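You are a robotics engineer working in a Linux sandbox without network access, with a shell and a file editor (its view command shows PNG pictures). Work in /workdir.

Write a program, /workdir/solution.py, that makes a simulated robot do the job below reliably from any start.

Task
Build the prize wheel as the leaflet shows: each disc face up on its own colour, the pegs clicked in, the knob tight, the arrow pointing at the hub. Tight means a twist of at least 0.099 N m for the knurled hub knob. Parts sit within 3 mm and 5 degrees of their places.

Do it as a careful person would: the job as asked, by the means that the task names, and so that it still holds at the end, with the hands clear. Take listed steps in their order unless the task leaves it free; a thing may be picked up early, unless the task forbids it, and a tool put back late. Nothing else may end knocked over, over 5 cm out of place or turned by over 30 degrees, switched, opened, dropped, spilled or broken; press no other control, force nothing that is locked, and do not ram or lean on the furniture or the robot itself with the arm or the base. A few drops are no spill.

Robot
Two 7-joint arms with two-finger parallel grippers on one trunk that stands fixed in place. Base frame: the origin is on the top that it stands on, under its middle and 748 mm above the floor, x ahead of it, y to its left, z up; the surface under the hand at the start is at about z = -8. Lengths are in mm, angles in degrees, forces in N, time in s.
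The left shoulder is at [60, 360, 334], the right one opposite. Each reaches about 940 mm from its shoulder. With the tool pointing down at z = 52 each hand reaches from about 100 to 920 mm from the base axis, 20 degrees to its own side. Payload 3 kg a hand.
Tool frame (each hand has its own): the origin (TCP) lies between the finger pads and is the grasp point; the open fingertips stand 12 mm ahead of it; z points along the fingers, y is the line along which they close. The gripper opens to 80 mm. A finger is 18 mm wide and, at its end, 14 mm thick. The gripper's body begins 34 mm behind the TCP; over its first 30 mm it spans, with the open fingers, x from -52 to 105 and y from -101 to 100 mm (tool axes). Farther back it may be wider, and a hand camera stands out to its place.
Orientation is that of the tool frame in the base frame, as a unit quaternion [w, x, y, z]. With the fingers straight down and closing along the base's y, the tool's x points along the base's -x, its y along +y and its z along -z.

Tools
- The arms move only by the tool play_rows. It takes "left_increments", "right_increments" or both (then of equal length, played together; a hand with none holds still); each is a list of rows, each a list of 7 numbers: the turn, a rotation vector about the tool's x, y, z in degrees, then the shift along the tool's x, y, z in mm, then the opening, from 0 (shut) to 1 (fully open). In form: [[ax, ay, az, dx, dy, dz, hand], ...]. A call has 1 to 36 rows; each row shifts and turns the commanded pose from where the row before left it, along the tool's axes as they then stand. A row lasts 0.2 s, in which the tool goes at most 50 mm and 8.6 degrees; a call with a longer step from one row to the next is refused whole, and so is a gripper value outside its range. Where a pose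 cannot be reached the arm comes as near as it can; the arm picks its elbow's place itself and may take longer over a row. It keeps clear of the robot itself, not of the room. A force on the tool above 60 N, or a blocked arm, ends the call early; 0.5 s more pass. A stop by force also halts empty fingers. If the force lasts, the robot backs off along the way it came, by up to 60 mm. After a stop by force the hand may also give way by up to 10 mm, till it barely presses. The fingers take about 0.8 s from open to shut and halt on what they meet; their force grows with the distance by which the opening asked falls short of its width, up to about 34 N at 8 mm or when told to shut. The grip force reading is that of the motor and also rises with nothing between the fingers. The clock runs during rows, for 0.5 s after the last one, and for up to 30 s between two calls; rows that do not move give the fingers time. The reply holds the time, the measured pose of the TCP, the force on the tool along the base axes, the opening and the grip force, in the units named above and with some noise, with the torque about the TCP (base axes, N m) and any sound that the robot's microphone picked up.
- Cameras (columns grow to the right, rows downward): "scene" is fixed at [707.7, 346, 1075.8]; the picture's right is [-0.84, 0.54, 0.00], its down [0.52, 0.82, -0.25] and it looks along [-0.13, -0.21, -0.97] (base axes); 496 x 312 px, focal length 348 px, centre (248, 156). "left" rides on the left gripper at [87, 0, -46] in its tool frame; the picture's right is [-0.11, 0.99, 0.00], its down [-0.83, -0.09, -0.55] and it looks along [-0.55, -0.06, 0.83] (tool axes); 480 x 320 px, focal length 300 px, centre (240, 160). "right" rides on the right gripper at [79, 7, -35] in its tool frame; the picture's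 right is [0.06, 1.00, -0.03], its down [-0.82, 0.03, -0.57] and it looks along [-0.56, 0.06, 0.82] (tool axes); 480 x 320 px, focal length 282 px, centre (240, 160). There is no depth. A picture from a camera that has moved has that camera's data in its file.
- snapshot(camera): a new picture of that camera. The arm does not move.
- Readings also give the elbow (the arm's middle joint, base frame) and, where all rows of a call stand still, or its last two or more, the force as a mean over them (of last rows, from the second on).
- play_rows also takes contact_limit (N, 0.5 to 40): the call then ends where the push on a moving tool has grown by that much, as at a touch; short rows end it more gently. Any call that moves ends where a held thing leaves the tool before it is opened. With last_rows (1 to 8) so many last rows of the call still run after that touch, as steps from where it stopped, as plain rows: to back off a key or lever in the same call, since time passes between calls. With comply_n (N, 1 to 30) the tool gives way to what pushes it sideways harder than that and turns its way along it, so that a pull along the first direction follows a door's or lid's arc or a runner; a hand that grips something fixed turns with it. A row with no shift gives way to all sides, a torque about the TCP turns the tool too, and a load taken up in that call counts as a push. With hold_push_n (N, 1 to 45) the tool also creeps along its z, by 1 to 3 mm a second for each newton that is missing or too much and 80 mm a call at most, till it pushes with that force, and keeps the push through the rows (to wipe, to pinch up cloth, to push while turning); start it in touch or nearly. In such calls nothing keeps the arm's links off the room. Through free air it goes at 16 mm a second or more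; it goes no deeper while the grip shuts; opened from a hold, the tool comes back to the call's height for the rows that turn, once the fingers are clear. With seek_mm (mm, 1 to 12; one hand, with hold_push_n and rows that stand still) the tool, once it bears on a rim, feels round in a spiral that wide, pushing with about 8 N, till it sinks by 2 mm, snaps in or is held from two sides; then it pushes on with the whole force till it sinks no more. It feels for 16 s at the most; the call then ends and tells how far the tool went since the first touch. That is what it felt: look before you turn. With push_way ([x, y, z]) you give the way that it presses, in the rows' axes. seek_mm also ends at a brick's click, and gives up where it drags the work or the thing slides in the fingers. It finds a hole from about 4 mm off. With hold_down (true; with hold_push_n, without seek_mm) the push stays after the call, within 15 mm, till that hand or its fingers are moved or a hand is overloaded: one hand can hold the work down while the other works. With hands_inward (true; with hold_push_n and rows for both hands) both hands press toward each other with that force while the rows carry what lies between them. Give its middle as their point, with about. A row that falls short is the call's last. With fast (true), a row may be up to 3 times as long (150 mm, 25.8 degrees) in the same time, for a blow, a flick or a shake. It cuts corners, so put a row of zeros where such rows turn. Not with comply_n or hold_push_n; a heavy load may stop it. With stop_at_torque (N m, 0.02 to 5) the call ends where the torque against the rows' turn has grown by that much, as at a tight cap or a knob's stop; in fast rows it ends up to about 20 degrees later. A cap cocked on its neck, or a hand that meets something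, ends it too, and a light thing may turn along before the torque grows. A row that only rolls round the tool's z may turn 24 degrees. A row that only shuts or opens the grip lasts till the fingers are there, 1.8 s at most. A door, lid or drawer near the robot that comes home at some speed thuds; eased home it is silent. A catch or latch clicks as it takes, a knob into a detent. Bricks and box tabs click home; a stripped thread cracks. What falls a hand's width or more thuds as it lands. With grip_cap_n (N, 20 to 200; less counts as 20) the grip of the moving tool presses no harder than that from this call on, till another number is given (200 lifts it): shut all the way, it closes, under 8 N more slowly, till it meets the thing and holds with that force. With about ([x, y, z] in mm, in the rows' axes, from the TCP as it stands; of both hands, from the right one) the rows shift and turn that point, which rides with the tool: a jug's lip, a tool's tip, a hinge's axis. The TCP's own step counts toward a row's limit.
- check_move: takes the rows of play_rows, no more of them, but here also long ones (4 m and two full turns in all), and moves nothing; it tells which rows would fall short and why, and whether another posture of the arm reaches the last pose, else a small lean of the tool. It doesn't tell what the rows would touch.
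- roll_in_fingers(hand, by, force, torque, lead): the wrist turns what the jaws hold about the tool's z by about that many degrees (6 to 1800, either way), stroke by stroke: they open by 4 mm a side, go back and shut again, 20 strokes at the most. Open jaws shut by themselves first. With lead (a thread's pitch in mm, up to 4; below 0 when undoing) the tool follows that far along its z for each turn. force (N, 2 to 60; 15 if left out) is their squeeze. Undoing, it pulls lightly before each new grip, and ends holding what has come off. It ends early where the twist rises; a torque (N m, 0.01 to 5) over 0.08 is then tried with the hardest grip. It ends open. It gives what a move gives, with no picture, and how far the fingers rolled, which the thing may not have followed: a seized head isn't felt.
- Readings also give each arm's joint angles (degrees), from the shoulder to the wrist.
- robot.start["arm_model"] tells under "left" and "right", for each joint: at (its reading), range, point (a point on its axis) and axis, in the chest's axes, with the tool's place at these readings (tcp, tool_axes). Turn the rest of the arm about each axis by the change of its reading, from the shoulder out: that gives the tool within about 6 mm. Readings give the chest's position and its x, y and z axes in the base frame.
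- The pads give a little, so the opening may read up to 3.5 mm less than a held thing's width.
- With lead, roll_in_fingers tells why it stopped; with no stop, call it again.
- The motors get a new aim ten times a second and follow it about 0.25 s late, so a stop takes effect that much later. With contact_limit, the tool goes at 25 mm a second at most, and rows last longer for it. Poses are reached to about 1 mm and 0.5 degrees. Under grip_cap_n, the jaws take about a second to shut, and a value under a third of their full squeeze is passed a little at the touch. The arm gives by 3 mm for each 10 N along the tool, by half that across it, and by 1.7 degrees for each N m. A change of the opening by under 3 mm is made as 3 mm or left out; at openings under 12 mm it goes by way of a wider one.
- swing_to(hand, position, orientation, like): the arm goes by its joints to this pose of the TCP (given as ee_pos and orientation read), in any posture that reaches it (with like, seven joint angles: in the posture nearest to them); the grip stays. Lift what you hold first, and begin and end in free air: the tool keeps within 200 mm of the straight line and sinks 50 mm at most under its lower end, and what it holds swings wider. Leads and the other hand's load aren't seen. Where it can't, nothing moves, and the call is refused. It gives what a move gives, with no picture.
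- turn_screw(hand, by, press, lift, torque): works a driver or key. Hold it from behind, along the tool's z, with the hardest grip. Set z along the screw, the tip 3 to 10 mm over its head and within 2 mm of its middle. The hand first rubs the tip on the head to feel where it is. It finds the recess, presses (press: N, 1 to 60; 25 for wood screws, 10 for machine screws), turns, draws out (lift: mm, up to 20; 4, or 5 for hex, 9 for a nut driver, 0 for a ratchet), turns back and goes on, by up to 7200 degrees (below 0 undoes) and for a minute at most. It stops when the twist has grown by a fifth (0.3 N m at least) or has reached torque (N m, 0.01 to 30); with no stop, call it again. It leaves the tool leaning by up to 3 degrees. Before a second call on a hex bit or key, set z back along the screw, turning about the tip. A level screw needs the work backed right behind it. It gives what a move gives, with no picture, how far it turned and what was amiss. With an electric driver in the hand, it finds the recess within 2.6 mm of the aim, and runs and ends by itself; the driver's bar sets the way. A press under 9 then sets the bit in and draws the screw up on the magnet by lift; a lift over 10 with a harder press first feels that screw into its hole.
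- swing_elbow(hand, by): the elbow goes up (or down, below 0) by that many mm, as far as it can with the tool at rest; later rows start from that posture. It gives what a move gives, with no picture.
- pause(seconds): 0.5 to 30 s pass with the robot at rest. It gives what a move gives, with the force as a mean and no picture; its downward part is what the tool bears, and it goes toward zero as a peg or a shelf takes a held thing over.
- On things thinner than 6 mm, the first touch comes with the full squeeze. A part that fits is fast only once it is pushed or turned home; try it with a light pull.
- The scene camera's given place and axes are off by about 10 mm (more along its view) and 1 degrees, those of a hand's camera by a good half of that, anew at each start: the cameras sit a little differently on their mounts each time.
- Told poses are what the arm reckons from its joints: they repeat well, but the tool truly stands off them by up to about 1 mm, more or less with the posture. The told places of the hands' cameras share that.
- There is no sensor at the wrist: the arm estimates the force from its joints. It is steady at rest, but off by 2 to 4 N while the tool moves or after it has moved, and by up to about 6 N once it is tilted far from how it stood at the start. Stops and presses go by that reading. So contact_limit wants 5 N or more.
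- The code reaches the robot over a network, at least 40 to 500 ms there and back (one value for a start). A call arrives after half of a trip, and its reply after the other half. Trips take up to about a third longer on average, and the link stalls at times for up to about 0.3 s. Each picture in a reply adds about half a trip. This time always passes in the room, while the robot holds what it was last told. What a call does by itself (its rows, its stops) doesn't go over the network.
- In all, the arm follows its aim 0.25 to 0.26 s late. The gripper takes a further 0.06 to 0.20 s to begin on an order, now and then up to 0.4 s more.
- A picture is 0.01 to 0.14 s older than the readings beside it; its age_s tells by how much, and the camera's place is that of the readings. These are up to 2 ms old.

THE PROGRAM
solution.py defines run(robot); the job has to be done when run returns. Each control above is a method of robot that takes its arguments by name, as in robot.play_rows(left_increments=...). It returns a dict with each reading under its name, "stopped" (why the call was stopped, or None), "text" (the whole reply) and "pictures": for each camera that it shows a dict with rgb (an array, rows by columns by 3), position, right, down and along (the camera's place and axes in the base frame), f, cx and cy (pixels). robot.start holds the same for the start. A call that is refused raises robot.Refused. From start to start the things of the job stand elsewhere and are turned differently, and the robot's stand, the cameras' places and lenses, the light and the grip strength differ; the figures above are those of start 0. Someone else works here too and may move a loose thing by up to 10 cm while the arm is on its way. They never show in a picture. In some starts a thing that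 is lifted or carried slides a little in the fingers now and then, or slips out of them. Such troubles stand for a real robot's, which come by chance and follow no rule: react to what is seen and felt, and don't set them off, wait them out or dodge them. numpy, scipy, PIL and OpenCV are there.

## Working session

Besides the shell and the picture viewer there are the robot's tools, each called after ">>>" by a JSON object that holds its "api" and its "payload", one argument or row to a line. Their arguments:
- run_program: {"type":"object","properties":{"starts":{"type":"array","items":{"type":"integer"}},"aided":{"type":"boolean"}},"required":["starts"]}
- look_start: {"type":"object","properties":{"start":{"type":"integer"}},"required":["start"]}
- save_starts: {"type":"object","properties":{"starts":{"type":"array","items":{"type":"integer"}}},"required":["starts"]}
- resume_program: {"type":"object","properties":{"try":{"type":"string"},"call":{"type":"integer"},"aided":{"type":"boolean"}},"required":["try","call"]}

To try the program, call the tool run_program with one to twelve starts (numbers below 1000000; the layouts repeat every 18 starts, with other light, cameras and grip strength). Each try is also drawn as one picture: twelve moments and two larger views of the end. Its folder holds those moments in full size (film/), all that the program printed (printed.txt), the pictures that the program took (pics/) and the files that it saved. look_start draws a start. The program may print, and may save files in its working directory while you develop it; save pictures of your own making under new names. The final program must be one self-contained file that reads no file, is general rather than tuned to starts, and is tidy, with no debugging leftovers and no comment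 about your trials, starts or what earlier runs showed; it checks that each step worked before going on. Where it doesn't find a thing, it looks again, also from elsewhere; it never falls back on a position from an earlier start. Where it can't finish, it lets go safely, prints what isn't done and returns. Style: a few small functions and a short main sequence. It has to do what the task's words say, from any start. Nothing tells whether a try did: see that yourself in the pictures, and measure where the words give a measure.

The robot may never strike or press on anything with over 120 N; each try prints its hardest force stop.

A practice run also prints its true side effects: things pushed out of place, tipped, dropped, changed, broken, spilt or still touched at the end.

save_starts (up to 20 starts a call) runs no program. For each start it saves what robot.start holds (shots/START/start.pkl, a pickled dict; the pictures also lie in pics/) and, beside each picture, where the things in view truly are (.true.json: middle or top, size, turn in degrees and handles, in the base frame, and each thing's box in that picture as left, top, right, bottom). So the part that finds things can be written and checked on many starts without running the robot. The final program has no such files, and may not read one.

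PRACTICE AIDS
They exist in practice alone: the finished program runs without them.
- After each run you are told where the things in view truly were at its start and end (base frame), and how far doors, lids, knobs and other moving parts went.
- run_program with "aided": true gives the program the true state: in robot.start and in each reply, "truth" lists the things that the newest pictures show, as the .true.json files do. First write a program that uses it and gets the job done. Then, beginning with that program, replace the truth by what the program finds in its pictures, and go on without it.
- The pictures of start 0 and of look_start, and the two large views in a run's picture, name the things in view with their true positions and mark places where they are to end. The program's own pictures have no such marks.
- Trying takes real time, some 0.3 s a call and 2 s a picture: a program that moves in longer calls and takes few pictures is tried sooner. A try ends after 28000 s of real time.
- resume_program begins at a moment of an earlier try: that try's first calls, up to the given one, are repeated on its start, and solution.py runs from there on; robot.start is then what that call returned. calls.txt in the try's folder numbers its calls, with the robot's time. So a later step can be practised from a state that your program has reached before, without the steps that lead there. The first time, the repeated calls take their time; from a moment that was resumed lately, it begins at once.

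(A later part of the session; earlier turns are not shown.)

```bash
cd /workdir && cat src/d_vision.py src/e_hand.py
```

```text
# ---------------------------------------------------------------- vision

class Lens:
    """How a hand's camera truly sits, against where it is told to be."""
    error = np.eye(4)


def camera_pose(picture):
    pose = shift(picture["position"])
    pose[:3, :3] = Rotation.from_matrix(np.c_[picture["right"], picture["down"], picture["along"]]).as_matrix()
    return pose


class View:
    """A picture from a hand's camera. blockers are clouds of points that stand in its way."""

    def __init__(self, picture, told, lens, blockers):
        self.rgb = picture["rgb"].astype(np.float32)
        self.told, self.lens, self.focal = told, lens, picture["f"]
        self.intrinsics = np.array([[self.focal, 0, picture["cx"] - .5], [0, self.focal, picture["cy"] - .5], Z])
        self.free = np.zeros(self.rgb.shape[:2], np.float32)
        self.free[3:-3, 3:-3] = 1
        for cloud in blockers:
            hull = cv2.convexHull(self.pixels(cloud).astype(np.int32))
            cv2.fillConvexPoly(self.free, hull, 0)
            cv2.polylines(self.free, [hull], True, 0, 9)

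    @property
    def pose(self):
        return self.told @ self.lens.error

    def pixels(self, points, change=np.eye(4)):
        matrix = self.intrinsics @ inverse(self.pose @ change)[:3]
        return cv2.perspectiveTransform(points.reshape(1, -1, 3), matrix).reshape(*points.shape[:-1], 2)

    def outline(self, thing, fine=False):
        """Points on the thing's edges in sight, their pixels, the outward normals there, and their weights."""
        rows = thing.edges(self.pose[:3, 3], fine)
        pixels, along, out = (self.pixels(thing.at(rows[:, :3] + .1 * step)) for step in (0, rows[:, 3:6], rows[:, 6:9]))
        normals = unit(along - pixels)[:, ::-1] * [1, -1]
        normals *= np.sign(((out - pixels) * normals).sum(1, keepdims=True))
        return rows[:, :3], pixels, normals, np.linalg.norm(along - pixels, axis=1) * (CREASE + (1 - CREASE) * rows[:, 9])

    @functools.lru_cache(32)
    def toned(self, tone):
        return blurred(tone(self.rgb), .6)

    @functools.lru_cache(64)
    def field(self, tone, blur):
        """For each pixel: how a sharp edge there runs, whatever its contrast, and whether it is in sight."""
        down, right = np.gradient(blurred(self.toned(tone), .7) - blurred(self.toned(tone), 4), axis=(0, 1))
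        slope = (right + 1j * down).astype(np.complex64)
        run = (slope * (slope if tone is colour else -abs(slope))).mean(-1)
        field = blurred(np.dstack([run.real, run.imag, (abs(slope) ** 2).mean(-1)]), blur)
        field[..., 2] = ndimage.maximum_filter(field[..., 2], int(2 * blur) * 2 + 3) + FAINT / blur
        return field * (self.free / field[..., 2])[..., None]


FAINT, CREASE, RING, EMBLEM, DARK, LIGHT = 8, .5, .7, 72, 22, 35


def blurred(image, spread):
    return cv2.GaussianBlur(image, (0, 0), spread).reshape(image.shape)


def sample(image, pixels):
    flat = pixels.reshape(-1, pixels.shape[-2], 2).astype(np.float32)
    return cv2.remap(image, flat, None, cv2.INTER_LINEAR).reshape(*pixels.shape[:-1], -1)


def support(thing, views, offsets=np.zeros(3), blur=0):
    """The share of the thing's edges that the views bear out, if it is shifted by each offset; blur is in mm."""
    total = count = full = 0
    for view in views:
        points, _, normals, weights = view.outline(thing, fine=not blur)
        run = weights * (normals @ [1, 1j]) ** (2 if thing.part.tone is colour else 1)
        spread = np.clip(round(blur * view.focal / np.linalg.norm(view.pose[:3, 3] - thing.place)), .7, 6)
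        shifted = (np.tile(offsets, len(points)) + thing.at(points).ravel()).reshape(*offsets.shape[:-1], -1, 3)
        field = sample(view.field(thing.part.tone, spread), view.pixels(shifted)).reshape(*offsets.shape[:-1], -1)
        total = total + field @ np.c_[run.real, run.imag, 0 * run.real].astype(np.float32).ravel()
        count, full = count + field[..., 2::3] @ weights, max(full, min(weights.sum(), 130 * np.median(weights)))
    return total / (np.maximum(count, .6 * full) + .1 * full)


def certainty(thing, views):
    """The thing's support, less what any long straight edge would give it."""
    scores = support(thing, views, np.vstack([np.zeros(3), at_height(polar(16, np.arange(0, 360, 6)), 0)]))
    return scores[0] - RING * max(0, np.minimum(scores[1:31], scores[31:]).max())


def search(guesses, views, reach, step):
    """Shift each guess over a level grid; gives the support and the thing wherever it peaks, the best first."""
    grid = np.arange(-(reach // step), reach // step + 1) * step
    offsets = at_height(np.stack(np.meshgrid(grid, grid), -1), 0)
    found = []
    for guess in guesses:
        seeing = [view for view in views if sample(view.free, view.pixels(guess.place + offsets)).any()]
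        if seeing:
            scores = support(guess, seeing, offsets, step / 2)
            peaks = (scores == ndimage.maximum_filter(scores, 5)) & (scores > max(.12, .7 * scores.max()))
            found += [(score, guess.after(shift(offset))) for score, offset in zip(scores[peaks], offsets[peaks])]
    return sorted(found, key=lambda pair: -pair[0])


def apart(found, gap, rivals=1):
    """Of things that stand closer together than the gap, keep only the first few."""
    kept = []
    for score, thing in found:
        if sum(np.linalg.norm((thing.middle - other.middle)[:2]) < gap for other in kept) < rivals:
            kept.append(thing)
            yield score, thing


def match(thing, view, width):
    """Pair the thing's edges with the picture's edges up to width pixels from them."""
    points, pixels, normals, _ = view.outline(thing, fine=width < 4)
    steps = np.arange(-width - 1.25, width + 1.3, .25)
    across = pixels[:, None] + normals[:, None] * steps[:, None]
    tone = view.toned(thing.part.tone)
    profile = np.mean([sample(tone, across + k * normals[:, None, ::-1] * [1, -1]) for k in (-1, 0, 1)], 0)
    fall = ndimage.uniform_filter1d(profile[:, :-6] - profile[:, 6:], 3, 1)
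    fall = np.sqrt((fall ** 2).mean(-1)) if thing.part.tone is colour else fall[..., 0]
    steps, before, here, after = steps[4:-4], fall[:, :-2], fall[:, 1:-1], fall[:, 2:]
    peaks = here * (here >= before) * (here > after)
    best = np.arange(len(points)), (peaks * np.exp(-(steps / width) ** 2)).argmax(1)
    offset = steps[best[1]] + .125 * (after - before)[best] / np.maximum((2 * here - before - after)[best], 1e-6)
    good = (peaks[best] > 2.5) & (sample(view.free, across).min((1, 2)) > .5)
    return view, points[good], (pixels + normals * offset[:, None])[good], normals[good]


def adjust(thing, matches, slack, tolerance):
    """Move the thing onto its matched edges.

    slack tells how far each of these is likely to be off: x, y, z (mm), the turns about them (degrees)
    and, if given, the size (percent) and the same six of the camera.
    """
    matches = [entry for entry in matches if len(entry[1])]
    if not matches:
        return thing
    slack = np.r_[slack, np.zeros(13 - len(slack)), .5]
    free = np.flatnonzero(slack)

    def changed(values):
        d = np.zeros(14)
        d[free] = values * slack[free]
        new = thing.after(shift(thing.place + d[:3]) @ turn(d[3:6]) @ shift(-thing.place))
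        return replace(new, size=thing.size * (1 + d[6] / 100)), shift(d[7:10]) @ turn(d[10:13]), d[13]

    def misses(values):
        new, camera, swell = changed(values)
        return np.concatenate([((view.pixels(new.at(points), camera) - pixels) * normals).sum(1) + swell
                               for view, points, pixels, normals in matches])

    values, steps = np.zeros(len(free)), np.eye(len(free))
    for _ in range(2):
        miss = misses(values)
        slopes = np.array([misses(values + 1e-3 * step) - miss for step in steps]) / 1e-3
        miss -= values @ slopes
        for _ in range(6):
            weighted = slopes / (tolerance ** 2 + (miss + values @ slopes) ** 2) * .5
            values = -np.linalg.solve(weighted @ slopes.T + steps, weighted @ miss)
    new, camera, _ = changed(values)
    lens = matches[0][0].lens
    lens.error = lens.error @ camera
    return new


def fit(thing, views, slack, widths=(5, 4, 3, 2, 1.5)):
    for width in widths:
        thing = adjust(thing, [match(thing, view, width) for view in views], slack, width / 3)
    return thing


def best_fit(starts, views, slack):
    return max((fit(start, views, slack) for start in starts), key=lambda thing: support(thing, views))


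def resting(part, size, places, more=()):
    return [Thing(part, shift(place), size).fitting(part, rest) for place in places for rest in (*part.rests, *more)]


def hunt(guesses, views, reach, step, slack, tries=3):
    """Search round the guesses and fit the best finds; gives them as search does, but with their certainty."""
    found = (pair for pair in search(guesses, views, reach, step) if has_its_colour(pair[1], views))
    fitted = [fit(thing, views, slack) for _, thing in itertools.islice(apart(found, 18, 3), tries)]
    return list(apart(sorted([(certainty(thing, views), thing) for thing in fitted], key=lambda pair: -pair[0]), 11))


def along_sight(view, point, shifts):
    return [point + unit(point - view.pose[:3, 3]) * by for by in shifts]


def calibrate(wheel, views, height_slack, size_slack):
    """Find how the camera sits on its hand from views of the wheel, and with it the wheel's true pose."""
    matches = []
    for view in views:
        guesses = [wheel.after(shift(place - wheel.place)) for place in along_sight(view, wheel.place, range(-60, 61, 6))]
        for _, guess in search(guesses, [view], 36, 3)[:1]:
            alone = fit(guess, [view], (9, 9, 9, 2, 2, 3))
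            matches += [match(alone, view, 2)] * bool(support(alone, [view]) > .3)
    expect(len(matches) >= 3, "the wheel is not seen well")
    slack = (20, 20, height_slack, 0, 0, 3, size_slack, 8, 8, 15, .7, .7, .7)
    for tolerance in 20, 3, 1:
        wheel = adjust(wheel, matches, slack, tolerance)
    return fit(wheel, views, slack, (3, 2, 2, 1.5))


def colours_at(points, views):
    return np.vstack([sample(view.rgb, view.pixels(points))[sample(view.free, view.pixels(points))[:, 0] > .5] for view in views])


def hue_at(points, views):
    """The hue there, in linear light so that glare leaves it alone."""
    colours = colours_at(points, views) ** 2.2
    return bearing_of(np.median(unit(colours @ polar(1, np.array([0, 120, 240]))), 0)) if len(colours) else np.nan


def has_its_colour(thing, views):
    points = .6 * thing.at(thing.part.prisms[0].skin(3)) + .4 * thing.middle
    colours = colours_at(points, views)
    if thing.part.pale:
        return 2 * np.sum(colours.min(1) > .42 * colours.max(1) + 5) > len(colours)
    return thing.part.hues[0] <= hue_at(points, views) <= thing.part.hues[1]


def disc_hue(disc, views):
    return hue_at(disc.at(at_height(polar(19, np.arange(0, 360, 10)), 14.5)), views)


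def field_hues(wheel, views):
    """The hues of the wheel's fields, from beside their rings."""
    spots = [np.vstack([polar(30, angle + np.arange(-15, 16, 5)), polar(95, angle + np.arange(-18, 19, 3))])
             for angle in range(0, 360, 60)]
    return np.array([hue_at(wheel.at(at_height(xy, 0)), views) for xy in spots])


def emblem(disc, views):
    """How much the middle of the disc's upper face stands out from its border; only its front bears an emblem."""
    middle, border = (colours_at(disc.at(at_height(polar(radii, np.arange(0, 3600, 37)), 15)), views)
                      for radii in (np.linspace(1, 9, 98), 19))
    return np.percentile((middle - np.median(border, 0)).max(1), 75) if len(middle) and len(border) else 0


def mouth_shade(peg, views):
    """How light the mouth of the peg's socket looks; an empty one is dark."""
    colours = colours_at(peg.at(at_height(polar(1.3, np.arange(0, 360, 30)), -7.5)), views)
    return whiteness(colours).mean() if len(colours) else np.nan


def knurling(knob, views):
    """How much more ribbed the knob's side looks than its two faces."""
    around, sums = polar(1, np.arange(0, 360, 3)), np.ones((2, 2))
    bands = [((1, 0), [(15.7, z) for z in (2, 5, 8, 11)]), ((.8, .6), [(14.8, 14), (13.5, 16)])]
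    bands += [((0, 1), [(r, 17)]) for r in (4, 8, 11)] + [((0, -1), [(r, 0)]) for r in (7.5, 11, 14)]
    for view, ((out, up), rings) in itertools.product(views, bands):
        seen = len(rings) * (at_height(out * around, up) @ unit(knob.local(view.pose[:3, 3])) > .2)
        shades = sample(view.toned(shade), view.pixels(knob.at([at_height(r * around, z) for r, z in rings]))).mean((0, 2))
        sums[int(out > 0)] += abs(shades - np.roll(shades, 2)) @ seen, seen.sum()
    faces, side = sums[:, 0] / sums[:, 1]
    return (side - faces) / (side + faces + .02)


def knob_as_it_lies(level, views):
    """The knob's outline is nearly round, so its knurling has to tell how it is tipped."""
    def changed(values):
        return level.tipped(6 * values[:2]).after(shift(values[2:]))

    def misfit(values):
        return -knurling(changed(values), views) - support(changed(values), views) / 2

    start = min((np.r_[polar(angle / 6, way), 0, 0, 0] for angle in range(0, 181, 20) for way in range(0, 360, 24)), key=misfit)
    best = minimize(misfit, start, method="Nelder-Mead", options=dict(initial_simplex=start + 1.5 * np.eye(6, 5), maxfev=200))
    return level if misfit(0 * start) < best.fun + .12 else changed(best.x)


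def is_face_down(thing, views):
    """A disc then shows no emblem; a thing that stands on edge counts as such until it lies."""
    if thing.lying:
        return thing.part not in RODS
    return emblem(thing, views) < EMBLEM if thing.part is DISC else thing.tilt > 90


# ---------------------------------------------------------------- the hands

STILL = np.zeros(6)
FINGERTIP = 12
FINGER = np.array([(x, share * np.interp(z, (-22, -6), (25, 14)), z) for x in np.linspace(-9, 9, 5)
                   for share in np.linspace(0, 1, 4) for z in (-34, -22, -14, -6, 2, 7, FINGERTIP)])


def raised(pose, by, up=Z):
    return shift(by * up) @ pose


def difference(pose, other):
    """How far apart two poses are, a degree counting as two millimetres."""
    return np.linalg.norm((pose - other)[:3] * [81, 81, 81, 1])


def likeness(pose, other):
    """How much two poses of the tool are the same, above all in where the fingers stand."""
    fingers_apart = np.linalg.norm((pose - other)[:3, 3]) + 30 * np.linalg.norm(np.cross(pose[:3, 1], other[:3, 1]))
    return 2 * np.exp(-fingers_apart / 15) + np.exp(-difference(pose, other) / 25)


def box(low, high, gap):
    return np.array(list(itertools.product(*(np.linspace(a, b, int((b - a) / gap) + 2) for a, b in zip(low, high)))))


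def rows_through(poses, stride, spin):
    rows = []
    for start, end in zip(poses, poses[1:]):
        angles, offset = turn_of(inverse(start) @ end), (end - start)[:3, 3]
        count = int(np.ceil(max(np.linalg.norm(offset) / stride, np.linalg.norm(angles) / spin) - 1e-4))
        rows += [np.r_[angles, offset @ (start @ turn(angles * k / count))[:3, :3]] / count for k in range(count)]
    return rows


class Hand:
    """An arm with its gripper and camera. held is the thing in its fingers, in the tool's frame."""

    def __init__(self, robot, side):
        self.robot, self.side, self.sign = robot, side, 1 if side == "left" else -1
        self.opening, self.held, self.heard, self.lens = 80, None, "", Lens()
        self.read(robot.start)
        self.mount = inverse(self.pose) @ camera_pose(robot.start["pictures"][side])
        self.joints = Joints(robot.start["arm_model"][side], shift(robot.start["chest position"]))

    def read(self, reply):
        self.pose = shift(reply[self.side + "_ee_pos"])
        self.pose[:3, :3] = Rotation.from_quat(np.roll(reply[self.side + "_orientation"], -1)).as_matrix()
        self.angles, self.force = np.array(reply[self.side + "_joint angles"]), np.array(reply[self.side + "_ft_force"])
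        self.width = reply[self.side + "_gripper_width"]

    def call(self, control, **arguments):
        try:
            reply = getattr(self.robot, control)(**arguments)
        except self.robot.Refused as refusal:
            raise Mishap(str(refusal)) from None
        self.read(reply)
        self.heard += reply.get("heard") or ""
        return reply

    def play(self, rows=(), **options):
        rows = rows or [STILL]
        for first in range(0, len(rows), 36):
            increments = [[*map(float, row), self.opening / 80] for row in rows[first:first + 36]]
            reply = self.call("play_rows", **{self.side + "_increments": increments}, **options)
            if self.held and (self.width < 3 or "left the tool" in (reply["stopped"] or "")):
                held = self.held
                self.open(0)
                self.held = held if self.width > 3 else None
                raise Slip(f"the {held.part.name} slipped {'in' if self.held else 'out of'} the fingers")
            if reply["stopped"]:
                break
        return reply

    @property
    def span(self):
        return self.width if self.held else self.opening

    def load(self):
        return [self.held.skin] if self.held else []

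    def fingers(self, width):
        return [(FINGER + Y * width / 2) * [1, sign, 1] for sign in (1, -1)]

    def body(self):
        camera = (self.mount @ self.lens.error)[:3, 3]
        return np.vstack([box((-21, -101, -90), (21, 101, -34), 22), box((-52, -17, -80), (-20, 17, -44), 20),
                          box(camera - (11, 25, 35), camera + (25, 25, -2), 20), box((-50, -50, -280), (50, 50, -110), 60)])

    def posture(self, goal):
        """The joint angles in which the arm best reaches the goal, or None."""
        seeds = [(-20 * self.sign, 10, 0, 120, 0, 50, wrist) for wrist in (-140, 40)]
        found = [angles for angles in (self.joints.solve(goal, seed) for seed in seeds) if angles is not None]
        return min(found, key=self.joints.strain, default=None)

    def unwind(self, height):
        """Rise to the height and bring the elbow back up."""
        pose = raised(self.pose, max(0, height - self.pose[2, 3]))
        angles = self.posture(pose)
        if angles is not None:
            self.move(pose, stride=50)
            with contextlib.suppress(Mishap):
                self.call("swing_to", hand=self.side, position=pose[:3, 3].tolist(), like=angles.tolist(),
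                          orientation=np.roll(Rotation.from_matrix(pose[:3, :3]).as_quat(), 1).tolist())

    def path(self, goal):
        """Poses on the straight line to the goal that turn the way in which the joints can follow."""
        angles = self.posture(goal)
        expect(angles is not None, "a place is out of reach")
        count = int(max(np.linalg.norm((goal - self.pose)[:3, 3]) / 55, abs(angles - self.angles).max() / 15))
        poses = []
        for share in np.linspace(0, 1, count + 2)[1:-1]:
            poses.append(self.joints.forward(self.angles + share * (angles - self.angles))[0])
            poses[-1][:3, 3] = (self.pose + share * (goal - self.pose))[:3, 3]
        return [self.pose, *poses, goal]

    def fly(self, path, heights):
        """Rise, follow the path no lower than the heights, and come down to its end."""
        above = [raised(pose, max(0, height - pose[2, 3])) for pose, height in zip(path, ndimage.maximum_filter1d(heights, 3))]
        legs = [path[0], above[0]], above, [above[-1], path[-1]]
        reply = self.play([row for leg in legs for row in rows_through(leg, 65, 22) + [STILL]] + [STILL], fast=True)
        expect(difference(self.pose, path[-1]) < 20, reply["stopped"] or "the arm fell short")

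    def move(self, *poses, stride=25):
        self.play(rows_through([self.pose, *poses], stride, 8))

    def close_in(self, goal, up=Z):
        """Come down to the goal in short steps, each making up for most of what the last one missed."""
        self.move(raised(goal, 10.5, up), raised(goal, 8, up))
        for gap in 4, 0:
            miss = (goal - self.pose)[:3, 3] + gap * up
            aim = shift(.7 * miss + .3 * (miss @ up) * up) @ self.pose
            self.move(raised(aim, 2.5, up), aim)

    def short_of(self, goal, up=Z):
        return (self.pose - goal)[:3, 3] @ up

    def feel_to(self, goal, up=Z):
        """Go straight down as far as the goal, or until something is touched."""
        self.play(rows_through([self.pose, raised(self.pose, -self.short_of(goal, up), up)], 2.5, 3), contact_limit=6)

    def ease_off(self, way=-Z):
        for _ in range(5):
            if self.force[2] > 7:
                self.move(raised(self.pose, .33 * self.force[2], -way))

    def seek(self, reach):
        self.play([STILL] * 7, hold_push_n=10, push_way=(-self.pose[2, :3]).tolist(), seek_mm=reach)
        self.ease_off()

    def click(self):
        """Press on, leaning to the shoulder as the arm gives outward; gives whether a snap was heard."""
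        way, start = unit(at_height((self.joints.points[1] - self.pose[:3, 3])[:2] / 3000, -1)), self.pose
        for _ in range(14):
            if "snap" not in self.heard and self.force[2] < 47 and self.short_of(start) > -9:
                self.move(raised(self.pose, 3, way))
        self.ease_off(way)
        return "snap" in self.heard

    def open(self, width):
        self.opening, self.held = float(min(width, 80)), None
        self.play()

    def grip(self, thing):
        opening = self.opening
        self.open(0)
        if self.width < .73 * thing.size * min(thing.part.width, np.ptp(thing.part.skin[:, 2])):
            self.open(opening)
            raise Mishap(f"the fingers shut without the {thing.part.name}")
        held = thing.after(inverse(self.pose))
        self.held = held.flipped() if held.tilt < 55 else held
        self.held.pose[1, 3] = 0

    def snap(self):
        """A view past the fingers and what they hold, and the same view of the held thing in the tool's frame."""
        picture = self.robot.snapshot(camera=self.side)["pictures"][self.side]
        fingers = self.fingers(self.width)
        return (View(picture, camera_pose(picture), self.lens, [moved(self.pose, cloud) for cloud in fingers + self.load()]),
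                View(picture, self.mount, self.lens, fingers))

    def viewpoint(self, target, distance, yaw, slant, roll):
        """The tool's pose in which its camera looks at the target."""
        camera = shift(target) @ turn(Z * yaw) @ turn(-Y * slant) @ shift(0, 0, distance) @ DOWN @ turn((90 + roll) * Z)
        return camera @ inverse(self.mount @ self.lens.error)
```

```bash
cd /workdir && cat src/f_bench.py
```

```text
# ---------------------------------------------------------------- the bench

FLAT, FREE = (3, 3, 0, 0, 0, 8), (3, 3, 3, 10, 10, 8)
COLUMN = np.outer(range(-15, 50, 5), Z)
FRONT_RIGHT = (630, -330), (610, -180), (630, -40)
BACK_RIGHT = (420, -330), (440, -170), (450, 0)
FRONT_LEFT = (640, 180), (600, 310), (640, 450)
BACK_LEFT = (430, 220), (370, 350), (420, 470)


def leaflet_gaps(points):
    """The leaflet leans just in front of the trunk; how far the points are above its room, and how far beside it."""
    return points[:, 2] - np.interp(points[:, 0], (170, 330), (260, -30)), abs(points[:, 1] - 45) - 250


def reach_cost(hand, pose):
    """The strain on the joints, and how much the wrist would crowd the leaflet's top edge."""
    angles = hand.posture(pose)
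    if angles is None:
        return np.inf
    wrist = hand.joints.forward(angles)[1][5]
    return hand.joints.strain(angles) + max(0, 140 - np.linalg.norm(wrist - np.clip(wrist, (0, -200, 0), (170, 290, 260)))) / 5


class Bench:
    """The hands and what is known of the things: fixtures by their names, and the parts that still lie about."""

    def __init__(self, robot):
        self.hands = self.left, self.right = Hand(robot, "left"), Hand(robot, "right")
        self.robot, self.size, self.table, self.scene_error = robot, 1, 0, None
        self.fixed, self.loose, self.filled, self.tight = {}, [], {DISC: [], PEG: []}, False
        self.busy, self.doubt, self.hues = self.right, None, None
        self.chosen, self.failed, self.troubles, self.missed = [], [], [], set()

    def other(self, hand):
        return self.left if hand is self.right else self.right

    def hand_at(self, place):
        return self.left if place[1] > 60 and self.hues is not None else self.right

    def things(self):
        return [*self.fixed.values(), *self.loose]

    def empty(self, part):
        """The numbers of the wheel's seats that still lack this part."""
        return [k for k in range(6) if k not in self.filled[part]]

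    def move_stand(self, spindle_xy, yaw=0):
        change = shift(spindle_xy, 0) @ turn(Z * yaw) @ shift(-self.fixed["spindle"].place[:2], 0)
        self.fixed = {name: thing if thing.part is BOARD else thing.after(change) for name, thing in self.fixed.items()}

    def gaps(self, points):
        """How far each point is from the nearest thing."""
        gaps = np.minimum(points[:, 2] - self.table, np.maximum(*leaflet_gaps(points)))
        for thing in self.things():
            near = np.linalg.norm(points - thing.place, axis=1) < thing.part.radius + 30
            if near.any():
                gaps[near] = np.minimum(gaps[near], thing.distance(points[near]))
        return gaps

    def crowding(self, hand, pose, span):
        """By how many millimetres the hand would lack room."""
        fingers, body = (self.gaps(moved(pose, cloud)) for cloud in (np.vstack(hand.fingers(span)), hand.body()))
        return 2 * max(0, 2 - fingers.min()) + max(0, 6 - body.min()) + np.exp(-abs(fingers) / 5).mean() + np.exp(-abs(body) / 20).max()

    def choose(self, hand, poses, costs=0, spans=None):
        """The index of the pose that is in easy reach, has room, takes little turning and hasn't failed before."""
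        costs = costs + np.array([(difference(pose, hand.pose) + difference(pose, shift(pose[:3, 3]) @ DOWN)) / 2500
                                  + sum(likeness(pose, other) for other in self.failed) for pose in poses])
        best, lowest = None, np.inf
        for index in np.argsort(costs):
            pose, cost = poses[index], costs[index]
            if cost < lowest:
                cost += self.crowding(hand, pose, spans[index] if spans else hand.span)
            for height in 0, 60:
                if cost < lowest:
                    cost += reach_cost(hand, raised(pose, height)) / 2
            if cost < lowest:
                best, lowest = index, cost - .05
        expect(best is not None, "a place is out of reach")
        self.chosen.append(poses[best])
        return best

    def headroom(self, points):
        """How far the points stand above everything that is near them."""
        above, beside = leaflet_gaps(points)
        tops = np.maximum(self.table + 35, (points[:, 2] - above) * (beside < 0))
        for thing in self.things() + [piece for base in self.things() for piece in base.load]:
            for prism in thing.part.prisms:
                near = prism.outline.distance(thing.local(at_height(points[:, :2], thing.place[2]))[:, :2]) < 35
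                near &= np.linalg.norm((points - thing.place)[:, :2], axis=1) < thing.part.radius + 35
                tops[near] = np.maximum(tops[near], thing.at(prism.skin())[:, 2].max())
        return (points[:, 2] - tops).min()

    def travel(self, hand, goal, alone=True):
        other = self.other(hand)
        if alone and other.sign * (other.pose - goal)[1, 3] < 380:
            self.park(other)
        if abs(hand.angles[2]) > 30 and goal[2, 3] > self.table + 160:
            hand.unwind(self.table + 200)
        path = hand.path(goal)
        cloud = np.vstack([*hand.fingers(hand.span), hand.body(), *hand.load()])
        self.busy = hand
        hand.fly(path, [pose[2, 3] + 12 - self.headroom(moved(pose, cloud)) for pose in path])

    def park(self, hand):
        pose = shift(480, hand.sign * 470 + 60, 240) @ DOWN
        if difference(hand.pose, pose) > 20:
            self.travel(hand, pose, alone=False)

    def look(self, hand, target, distance, slant, yaw=0):
        """A view of the target, from as near to the given direction as the hand can get."""
        changes = np.array(list(itertools.product((0, 50, 100), range(-180, 180, 20), range(-80, 81, 40))))
        poses = [hand.viewpoint(target, distance + farther, yaw + aside, slant, roll) for farther, aside, roll in changes]
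        self.travel(hand, poses[self.choose(hand, poses, abs(changes) @ [.03, .03, .004])])
        return hand.snap()[0]

    def look_round(self, hand, target, distance=185):
        """Two slanted views, from a side on which no fixture hides the target."""
        def hidden(yaws):
            return sum(np.sum(thing.distance(target + at_height(polar(-26, yaws), 7)) < 2) for thing in self.fixed.values())

        sides = [np.array([-55, 55]) + yaw for yaw in sorted(range(-120, 121, 30), key=abs)]
        return [self.look(hand, target, distance, 38, yaw) for yaw in min(sides, key=hidden)]

    def bases(self):
        return [thing for thing in self.things() if thing.part in (STAND, WHEEL)]

    def levels(self, xy):
        return [np.r_[xy, self.table + height * self.size] for height in (0, 12.2)]

    def guesses(self, part, xy, reach):
        """How the part may rest near this spot; only one that went missing may have fallen, or be on the stand or the wheel."""
        levels = self.levels(xy)
        if part not in self.missed:
            return resting(part, self.size, levels)
        for base in self.bases():
            outside = base.part.prisms[0].outline.distance(base.local(levels[0])[:2])
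            tops = range(0, 14 if self.filled[DISC] else 5, 13 if reach else 4) if base.part is WHEEL else (0,)
            if outside < reach + 1:
                levels = levels * bool(outside > -reach - 3) + [np.r_[xy, base.place[2] + top] for top in tops]
        return resting(part, self.size, levels, part.falls)

    def is_loose(self, thing):
        """Whether a find rests on something, and is neither a picture in the leaflet nor a piece of what is built."""
        return ((thing.skin[:, 2].min() < self.table + 15 or self.gaps(thing.skin).min() < 5)
                and np.max(leaflet_gaps(thing.middle[None])) > -10
                and all(base.distance(thing.middle + COLUMN[3:]).min() > 1 for base in self.bases()))

    def is_new(self, thing, views):
        """Whether a find is a loose thing, and neither a known one over again nor an empty ring."""
        twins = [other for other in self.loose if other.part is thing.part]
        if thing.part is DISC and emblem(thing, views) < EMBLEM:
            twins += [self.fixed["wheel"].fitting(DISC, seat) for seat in SEATS[DISC]]
        return self.is_loose(thing) and all(twin.distance(thing.middle + COLUMN).min() > 1 for twin in twins)

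    def distrust(self, thing):
        """How often, after a first time, something went wrong at the thing's place."""
        return max(0, sum(np.linalg.norm(spot - thing.middle[:2]) < 25 for spot in self.troubles) - 1)

    def scan(self, spots, parts):
        """Look down on the spots and note the parts round them; gives the views."""
        views = [self.look(self.hand_at(spot), (*spot, self.table), 275, 5) for spot in spots]
        low, high = np.min(spots, 0) - 90, np.max(spots, 0) + 90
        grid = list(itertools.product(*(np.linspace(a, b, int((b - a) / 88) + 2) for a, b in zip(low, high))))
        for part in parts:
            self.loose = [thing for thing in self.loose
                          if thing.part is not part or (thing.place[:2] < low).any() or (thing.place[:2] > high).any()]
            guesses = [guess for xy in grid for guess in self.guesses(part, xy, 45)]
            for score, thing in hunt(guesses, views, 45, 4.5 if part in (WHEEL, ARROW) else 2.5, FREE if part is WHEEL else FLAT, 40):
                if score > .75 * part.sure and self.is_new(thing, views):
                    self.loose.append(replace(thing, hue=disc_hue(thing, views), score=score))
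        return views

    def find_board(self, name, views, guesses, reach):
        for _, guess in search(guesses, views, reach, 4)[:1]:
            self.fixed[name] = fit(guess, views, (3, 3, 0, 0, 0, 2))

    def level_or_leaning(self, level, views):
        def merit(thing):
            return support(thing, views) / (1 + np.clip(-self.gaps(thing.skin).min() - 1, 0, 5) / 10)

        if level.part is KNOB:
            return knob_as_it_lies(level, views)
        guesses = [level.tipped(angles).after(shift(0, 0, height)) for height in (-5, 0, 5)
                   for angle in (12, 24, 36) for angles in polar(angle, np.arange(0, 360, 720 / angle))]
        starts = [level] + [guess for _, guess in search(guesses, views, 8, 2)[:8]]
        leaning = max((fit(start, views, FREE) for start in starts), key=merit)
        differs = abs(np.sort(leaning.skin[:, 2]) - np.sort(level.skin[:, 2])).max() > 3.5
        return leaning if differs and merit(leaning) > 1.1 * merit(level) else level

    def inspect(self, guess, views):
        """How the part truly lies, or None if it isn't there."""
        guesses = self.guesses(guess.part, guess.middle[:2], 0)
        found = [self.level_or_leaning(level, views) for tilt in (0, 90, 180)
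                 for _, level in hunt([thing for thing in guesses if abs(thing.tilt - tilt) < 45], views, 20, 2, FLAT, 6)[:1]]
        scores = [(certainty(thing, views) + knurling(thing, views)) / 3 if thing.part is KNOB else certainty(thing, views)
                  for thing in found] * np.array([self.is_loose(thing) for thing in found])
        if max(scores, default=0) < guess.part.sure:
            return None
        thing = found[np.argmax(scores)]
        return replace(thing, hue=disc_hue(thing, views), score=guess.score, face_down=is_face_down(thing, views))

    def find(self, part, count=1):
        """Look until so many of the part are known; gives one, seen closely, and those views. What fell on the wheel comes first."""
        here = np.clip(self.fixed["stand"].place[:2] if self.doubt is None else self.doubt, (400, -400), (660, 500))
        zones = [FRONT_RIGHT, BACK_RIGHT] + [FRONT_LEFT, BACK_LEFT] * (self.hues is not None)
        zones = sorted(zones, key=lambda zone: -np.linalg.norm(zone[1] - here)) + [here + polar(45, np.array([0, 120, 240]))]
        while True:
            known = [thing for thing in self.loose if thing.part is part]
            if self.doubt is not None or zones and sum(not self.distrust(thing) for thing in known) < count:
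                self.doubt = None
                self.missed.add(part)
                self.scan(zones.pop(), [part])
                continue
            expect(known, f"no {part.name} is to be seen")
            guess = max(known, key=lambda thing: thing.score * (1 + (thing.place[2] > self.table + 33 and thing.score > 1.1 * part.sure))
                        - .1 * self.distrust(thing))
            views = self.look_round(self.hand_at(guess.place), guess.middle, 240 if part is WHEEL else 185)
            self.loose.remove(guess)
            self.loose = [other for other in self.loose if other.score > 1.3 * other.part.sure
                          or np.linalg.norm(other.middle - guess.middle) > 70 or certainty(other, views) > .75 * other.part.sure]
            thing = self.inspect(guess, views)
            if thing:
                return thing, views
```

```bash
cd /workdir && cat src/g_skills.py
```

```text
# ---------------------------------------------------------------- taking and placing

ABREAST = 9 + 3 + FINGERTIP  # how near one hand's grasp point may come to the other's, from the side


def lying_grip(thing, along, yaw):
    """The tool's pose over a lying thing; with no yaw, its head points away from the hand's camera."""
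    axis = thing.pose[:3, 2]
    side = unit(np.cross(Z, axis))
    pose = shift(thing.middle)
    pose[:3, :3] = np.c_[axis, side, np.cross(axis, side)]
    return pose @ shift(along, 0, 7.8) @ turn(Z * yaw) @ DOWN


def grips_on(thing):
    """The ways to take the thing, each as the tool's pose, the opening and a cost."""
    width = thing.size * thing.part.width
    if not thing.lying:
        upright = thing.flipped() if thing.tilt > 90 else thing
        return [(upright.frame(grip), width + room, 3 * grip[2, 2] + abs(grip[0, 3]) / 20 - room / 12)
                for grip in thing.part.grips for room in (14, 6)]
    if thing.part not in RODS:
        by_rim = [(lying_grip(thing, 0, yaw) @ shift(-side * 10, 0, 5.5) @ turn(side * 45 * Y), width + room, -room / 12)
                  for side in (-1, 1) for yaw in (0, 180) for room in (14, 6)]
        return by_rim + [(lying_grip(thing, 0, yaw), 2 * thing.part.middle[2] + 12, 4) for yaw in (90, 270)]
    ready = [(lying_grip(thing, 17 * thing.size - ABREAST, 0), width + room, 1 - room / 10) for room in (10, 4)]
    across = [(lying_grip(thing, along, yaw), width + 5, 2.5) for along in range(-9, 16, 3) for yaw in (0, 180)]
    askew = [(lying_grip(thing, 0, yaw) @ shift(aside * X), abs(polar(thing.size, yaw)) @ [12, 32] + 6, 3.2 + abs(aside) / 20)
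             for yaw in range(0, 360, 10) for aside in range(-8, 9, 4)]
    return ready + across + askew * (thing.part is PEG)


def best_grip(bench, hand, thing, aim=None):
    """The best way to take the thing; with an aim, one that also lets the hand put it into that pose."""
    poses, openings, costs = zip(*grips_on(thing))
    later = [] if aim is None else [aim @ inverse(thing.pose) @ pose for pose in poses]
    strains = [min(9, reach_cost(hand, pose) + bench.crowding(hand, pose, openings[0])) for pose in later]
    index = bench.choose(hand, poses, np.add(costs, strains or 0), openings)
    return poses[index], openings[index]


def lift(hand, up=Z):
    """Lift the held thing clear; a peg that pulls the stand up with it is put back."""
    start = hand.pose
    hand.move(raised(start, 24, up), stride=8)
    if hand.held.part is PEG and hand.force[2] < -5.5:
        hand.move(start, stride=8)
        let_go(hand)
        raise Mishap("the peg is stuck in its socket")


def grasp(hand, thing, grip, depth, up=Z):
    hand.close_in(raised(grip, depth, up), up)
    hand.feel_to(grip, up)
    expect(hand.short_of(grip, up) < 3, f"the fingers met something beside the {thing.part.name}")
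    hand.grip(thing)
    lift(hand, up)


def pick(bench, thing, views, aim=None):
    """Pick the thing up with the hand that has just looked at it."""
    hand = bench.busy
    grip, hand.opening = best_grip(bench, hand, thing, aim)
    expect(bench.crowding(hand, grip, hand.opening) < 25, f"the hand has no room to take the {thing.part.name}")
    up = Z if thing.lying else thing.pose[:3, 2] * np.sign(thing.pose[2, 2])
    depth = (thing.skin @ up).max() - (moved(grip, FINGER) @ up).min() + 3
    bench.loose.append(thing)
    bench.travel(hand, raised(grip, depth + 35, up))
    bench.loose.remove(thing)
    view = hand.snap()[0]
    seen = fit(thing, views + [view, view], FLAT if thing.part.rests[1:] or thing.lying else FLAT[:2])
    share = .5 / (1 + 2 * len(bench.troubles))  # on a second go it may be partly hidden from here
    expect(support(seen, [view]) > share * support(thing, views), f"the {thing.part.name} is no longer where it was")
    grasp(hand, seen, seen.pose @ inverse(thing.pose) @ grip, depth, up)


def holder(bench):
    return next((hand for hand in bench.hands if hand.held), None)


def let_go(hand, rise=30):
    hand.open(hand.width + 9)
    hand.move(raised(hand.pose, rise))


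def leave(bench, hand):
    """Let go of the held thing where it is, to take it anew."""
    bench.loose.append(replace(hand.held.after(hand.pose), score=1))
    let_go(hand)


def free_spot(bench, near, radius):
    """A level spot with so much room on it, and with room for the gripper above it."""
    patch = at_height(np.vstack([polar(r, np.arange(0, 360, 20)) for r in np.arange(10, radius + 25, 12)]), 0)
    room = np.vstack([patch + 4 * Z, at_height(polar(125, np.arange(0, 360, 10)), 25)])
    spots = [spot for xy in itertools.product(range(420, 641, 20), range(-360, 461, 20)) for spot in bench.levels(xy)]
    return min(spots, key=lambda spot: np.linalg.norm(spot - near) / 300
               + np.sum(bench.gaps(spot + room) < 3) + np.sum(bench.gaps(spot + patch - 4 * Z) > 0))


def lay_down(bench, hand):
    """Set the held thing down nearby, turned so that it is easily taken again."""
    held = hand.held
    spot = free_spot(bench, hand.pose[:3, 3], held.part.radius)
    resting_grip = shift(0, 0, hand.load()[0][:, 2].max()) @ DOWN if held.lying else inverse(held.frame(inverse(held.part.rests[0])))
    poses = [shift(spot) @ pose @ resting_grip for pose in spun(15)]
    later = [min(bench.crowding(hand, grip, opening) + grip[0, 0] for grip, opening, _ in grips_on(held.after(pose))[:2])
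             if held.lying else -2 * (pose @ held.pose)[0, 2] for pose in poses]
    goal = poses[bench.choose(hand, poses, 2 * np.array(later))]
    bench.travel(hand, raised(goal, 30))
    hand.feel_to(raised(goal, -15))
    leave(bench, hand)


def hand_over(bench, giver, tilt, spot):
    """The giver tilts the thing's top toward the other hand, which takes it from there."""
    taker, sign, held = bench.other(giver), giver.sign, giver.held
    reach = ABREAST + held.middle[0] if held.part in RODS else held.part.grips[0][2, 3] - held.part.middle[2]
    offers = [shift(spot[0], spot[1] * sign, bench.table + spot[2] + more) @ turn(-tilt * sign * X) @ turn(-90 * sign * Z) @ DOWN
              for more in (0, 25, 55)]
    bench.travel(giver, offers[bench.choose(giver, offers, np.arange(3))], alone=False)
    meeting = giver.pose @ shift(held.middle) @ turn(2 * tilt * Y) @ turn(-90 * sign * Z) @ shift(-reach * Z)
    up, taker.opening = -meeting[:3, 2], giver.width + 15
    bench.travel(taker, raised(meeting, 65, up), alone=False)
    taker.close_in(raised(meeting, np.ptp(held.part.skin[:, 2]) / 2 - reach + 17, up), up)
    taker.feel_to(meeting, up)
    taker.grip(replace(held, pose=taker.pose @ shift(0, 0, reach + taker.short_of(meeting, up)) @ DOWN
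                       @ shift(-held.size * held.part.middle), face_down=False))
    giver.open(giver.width + 15)
    taker.move(raised(taker.pose, 65, up))
    giver.move(giver.pose @ shift(-30 * Z))
    return taker


def first_to_move(bench, thing):
    """The thing itself or, where the fingers have no room round it, the neighbour that hems it in."""
    near = [other for other in bench.loose if other.distance(thing.skin).min() < 18 and other.score > other.part.sure]
    if not near or bench.crowding(bench.busy, *best_grip(bench, bench.busy, thing)) < 4:
        return thing
    bench.loose[bench.loose.index(near[0])] = thing
    return near[0]


def take(bench, part, count=1, aim=None):
    """Gives the hand that holds one of the part, the right way up and from above."""
    for _ in range(5):
        if not holder(bench):
            thing, views = bench.find(part, count)
            first = first_to_move(bench, thing)
            pick(bench, first, views, aim if first is thing else None)
        hand = holder(bench)
        held = hand.held
        if held.part is part and part in RODS and held.lying:
            if held.pose[0, 2] < -.99 and held.middle[0] < -4:
                return hand_over(bench, hand, 45, (500, 300, 115))
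        elif held.part is part and abs(held.local(np.zeros(3))[0]) < 15:
            if held.tilt > 170 and held.face_down:
                return hand_over(bench, hand, 90, (520, 130, 220))
            if not held.face_down:
                return hand
        lay_down(bench, hand)
    raise Mishap(f"the {part.name} cannot be taken from above")


def hover(bench, hand, base, seats, height):
    """Carry the held thing over its seat on the base and look at both; gives the tool's pose in which it would sit."""
    goals = [base.frame(seat) @ inverse(hand.held.pose) for seat in seats]
    index = bench.choose(hand, goals)
    bench.travel(hand, raised(goals[index], height))
    view, own = hand.snap()
    if hand.held.part is ARROW:
        hand.held = best_fit(hand.held.twisted(range(-15, 16, 5)), [own], (1, .5, 1, 0, 0, 6))
    elif hand.held.part is POST:
        hand.held = fit(hand.held, [own], (1, 1))
    if base.part is not POST and hand.held.part is not WHEEL:
        base = fit(base, [view], (2, 2, 0, 0, 0, 2 * (base.part is WHEEL)))
        expect(support(base, [view]) > .6 * base.part.sure, f"the {base.part.name} is no longer where it was")
    return base.frame(seats[index]) @ inverse(hand.held.pose)


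def lower(hand, goal, entry):
    """Come down on the goal from above its entry; gives by how much the tool stops above it."""
    hand.close_in(raised(goal, entry + 3))
    hand.heard = ""
    hand.feel_to(raised(goal, -6))
    return hand.short_of(goal)


def seat(hand, goal, entry, play):
    """Lower the held thing into its seat, feeling for it where it lands on the rim, and let go."""
    lower(hand, goal, entry)
    for reach in 2, 4:
        if hand.short_of(goal) > play:
            hand.feel_to(goal)
        if hand.short_of(goal) > play:
            hand.seek(reach)
    expect(abs(hand.short_of(goal)) < play, f"the {hand.held.part.name} did not go home")
    let_go(hand, 35)


def sits(thing, views):
    """Whether the views show the thing where it ought to be."""
    seen = fit(thing, views, (2, 2, 2))
    return np.linalg.norm(seen.place - thing.place) < 3 and certainty(seen, views) > .8 * thing.part.sure
```

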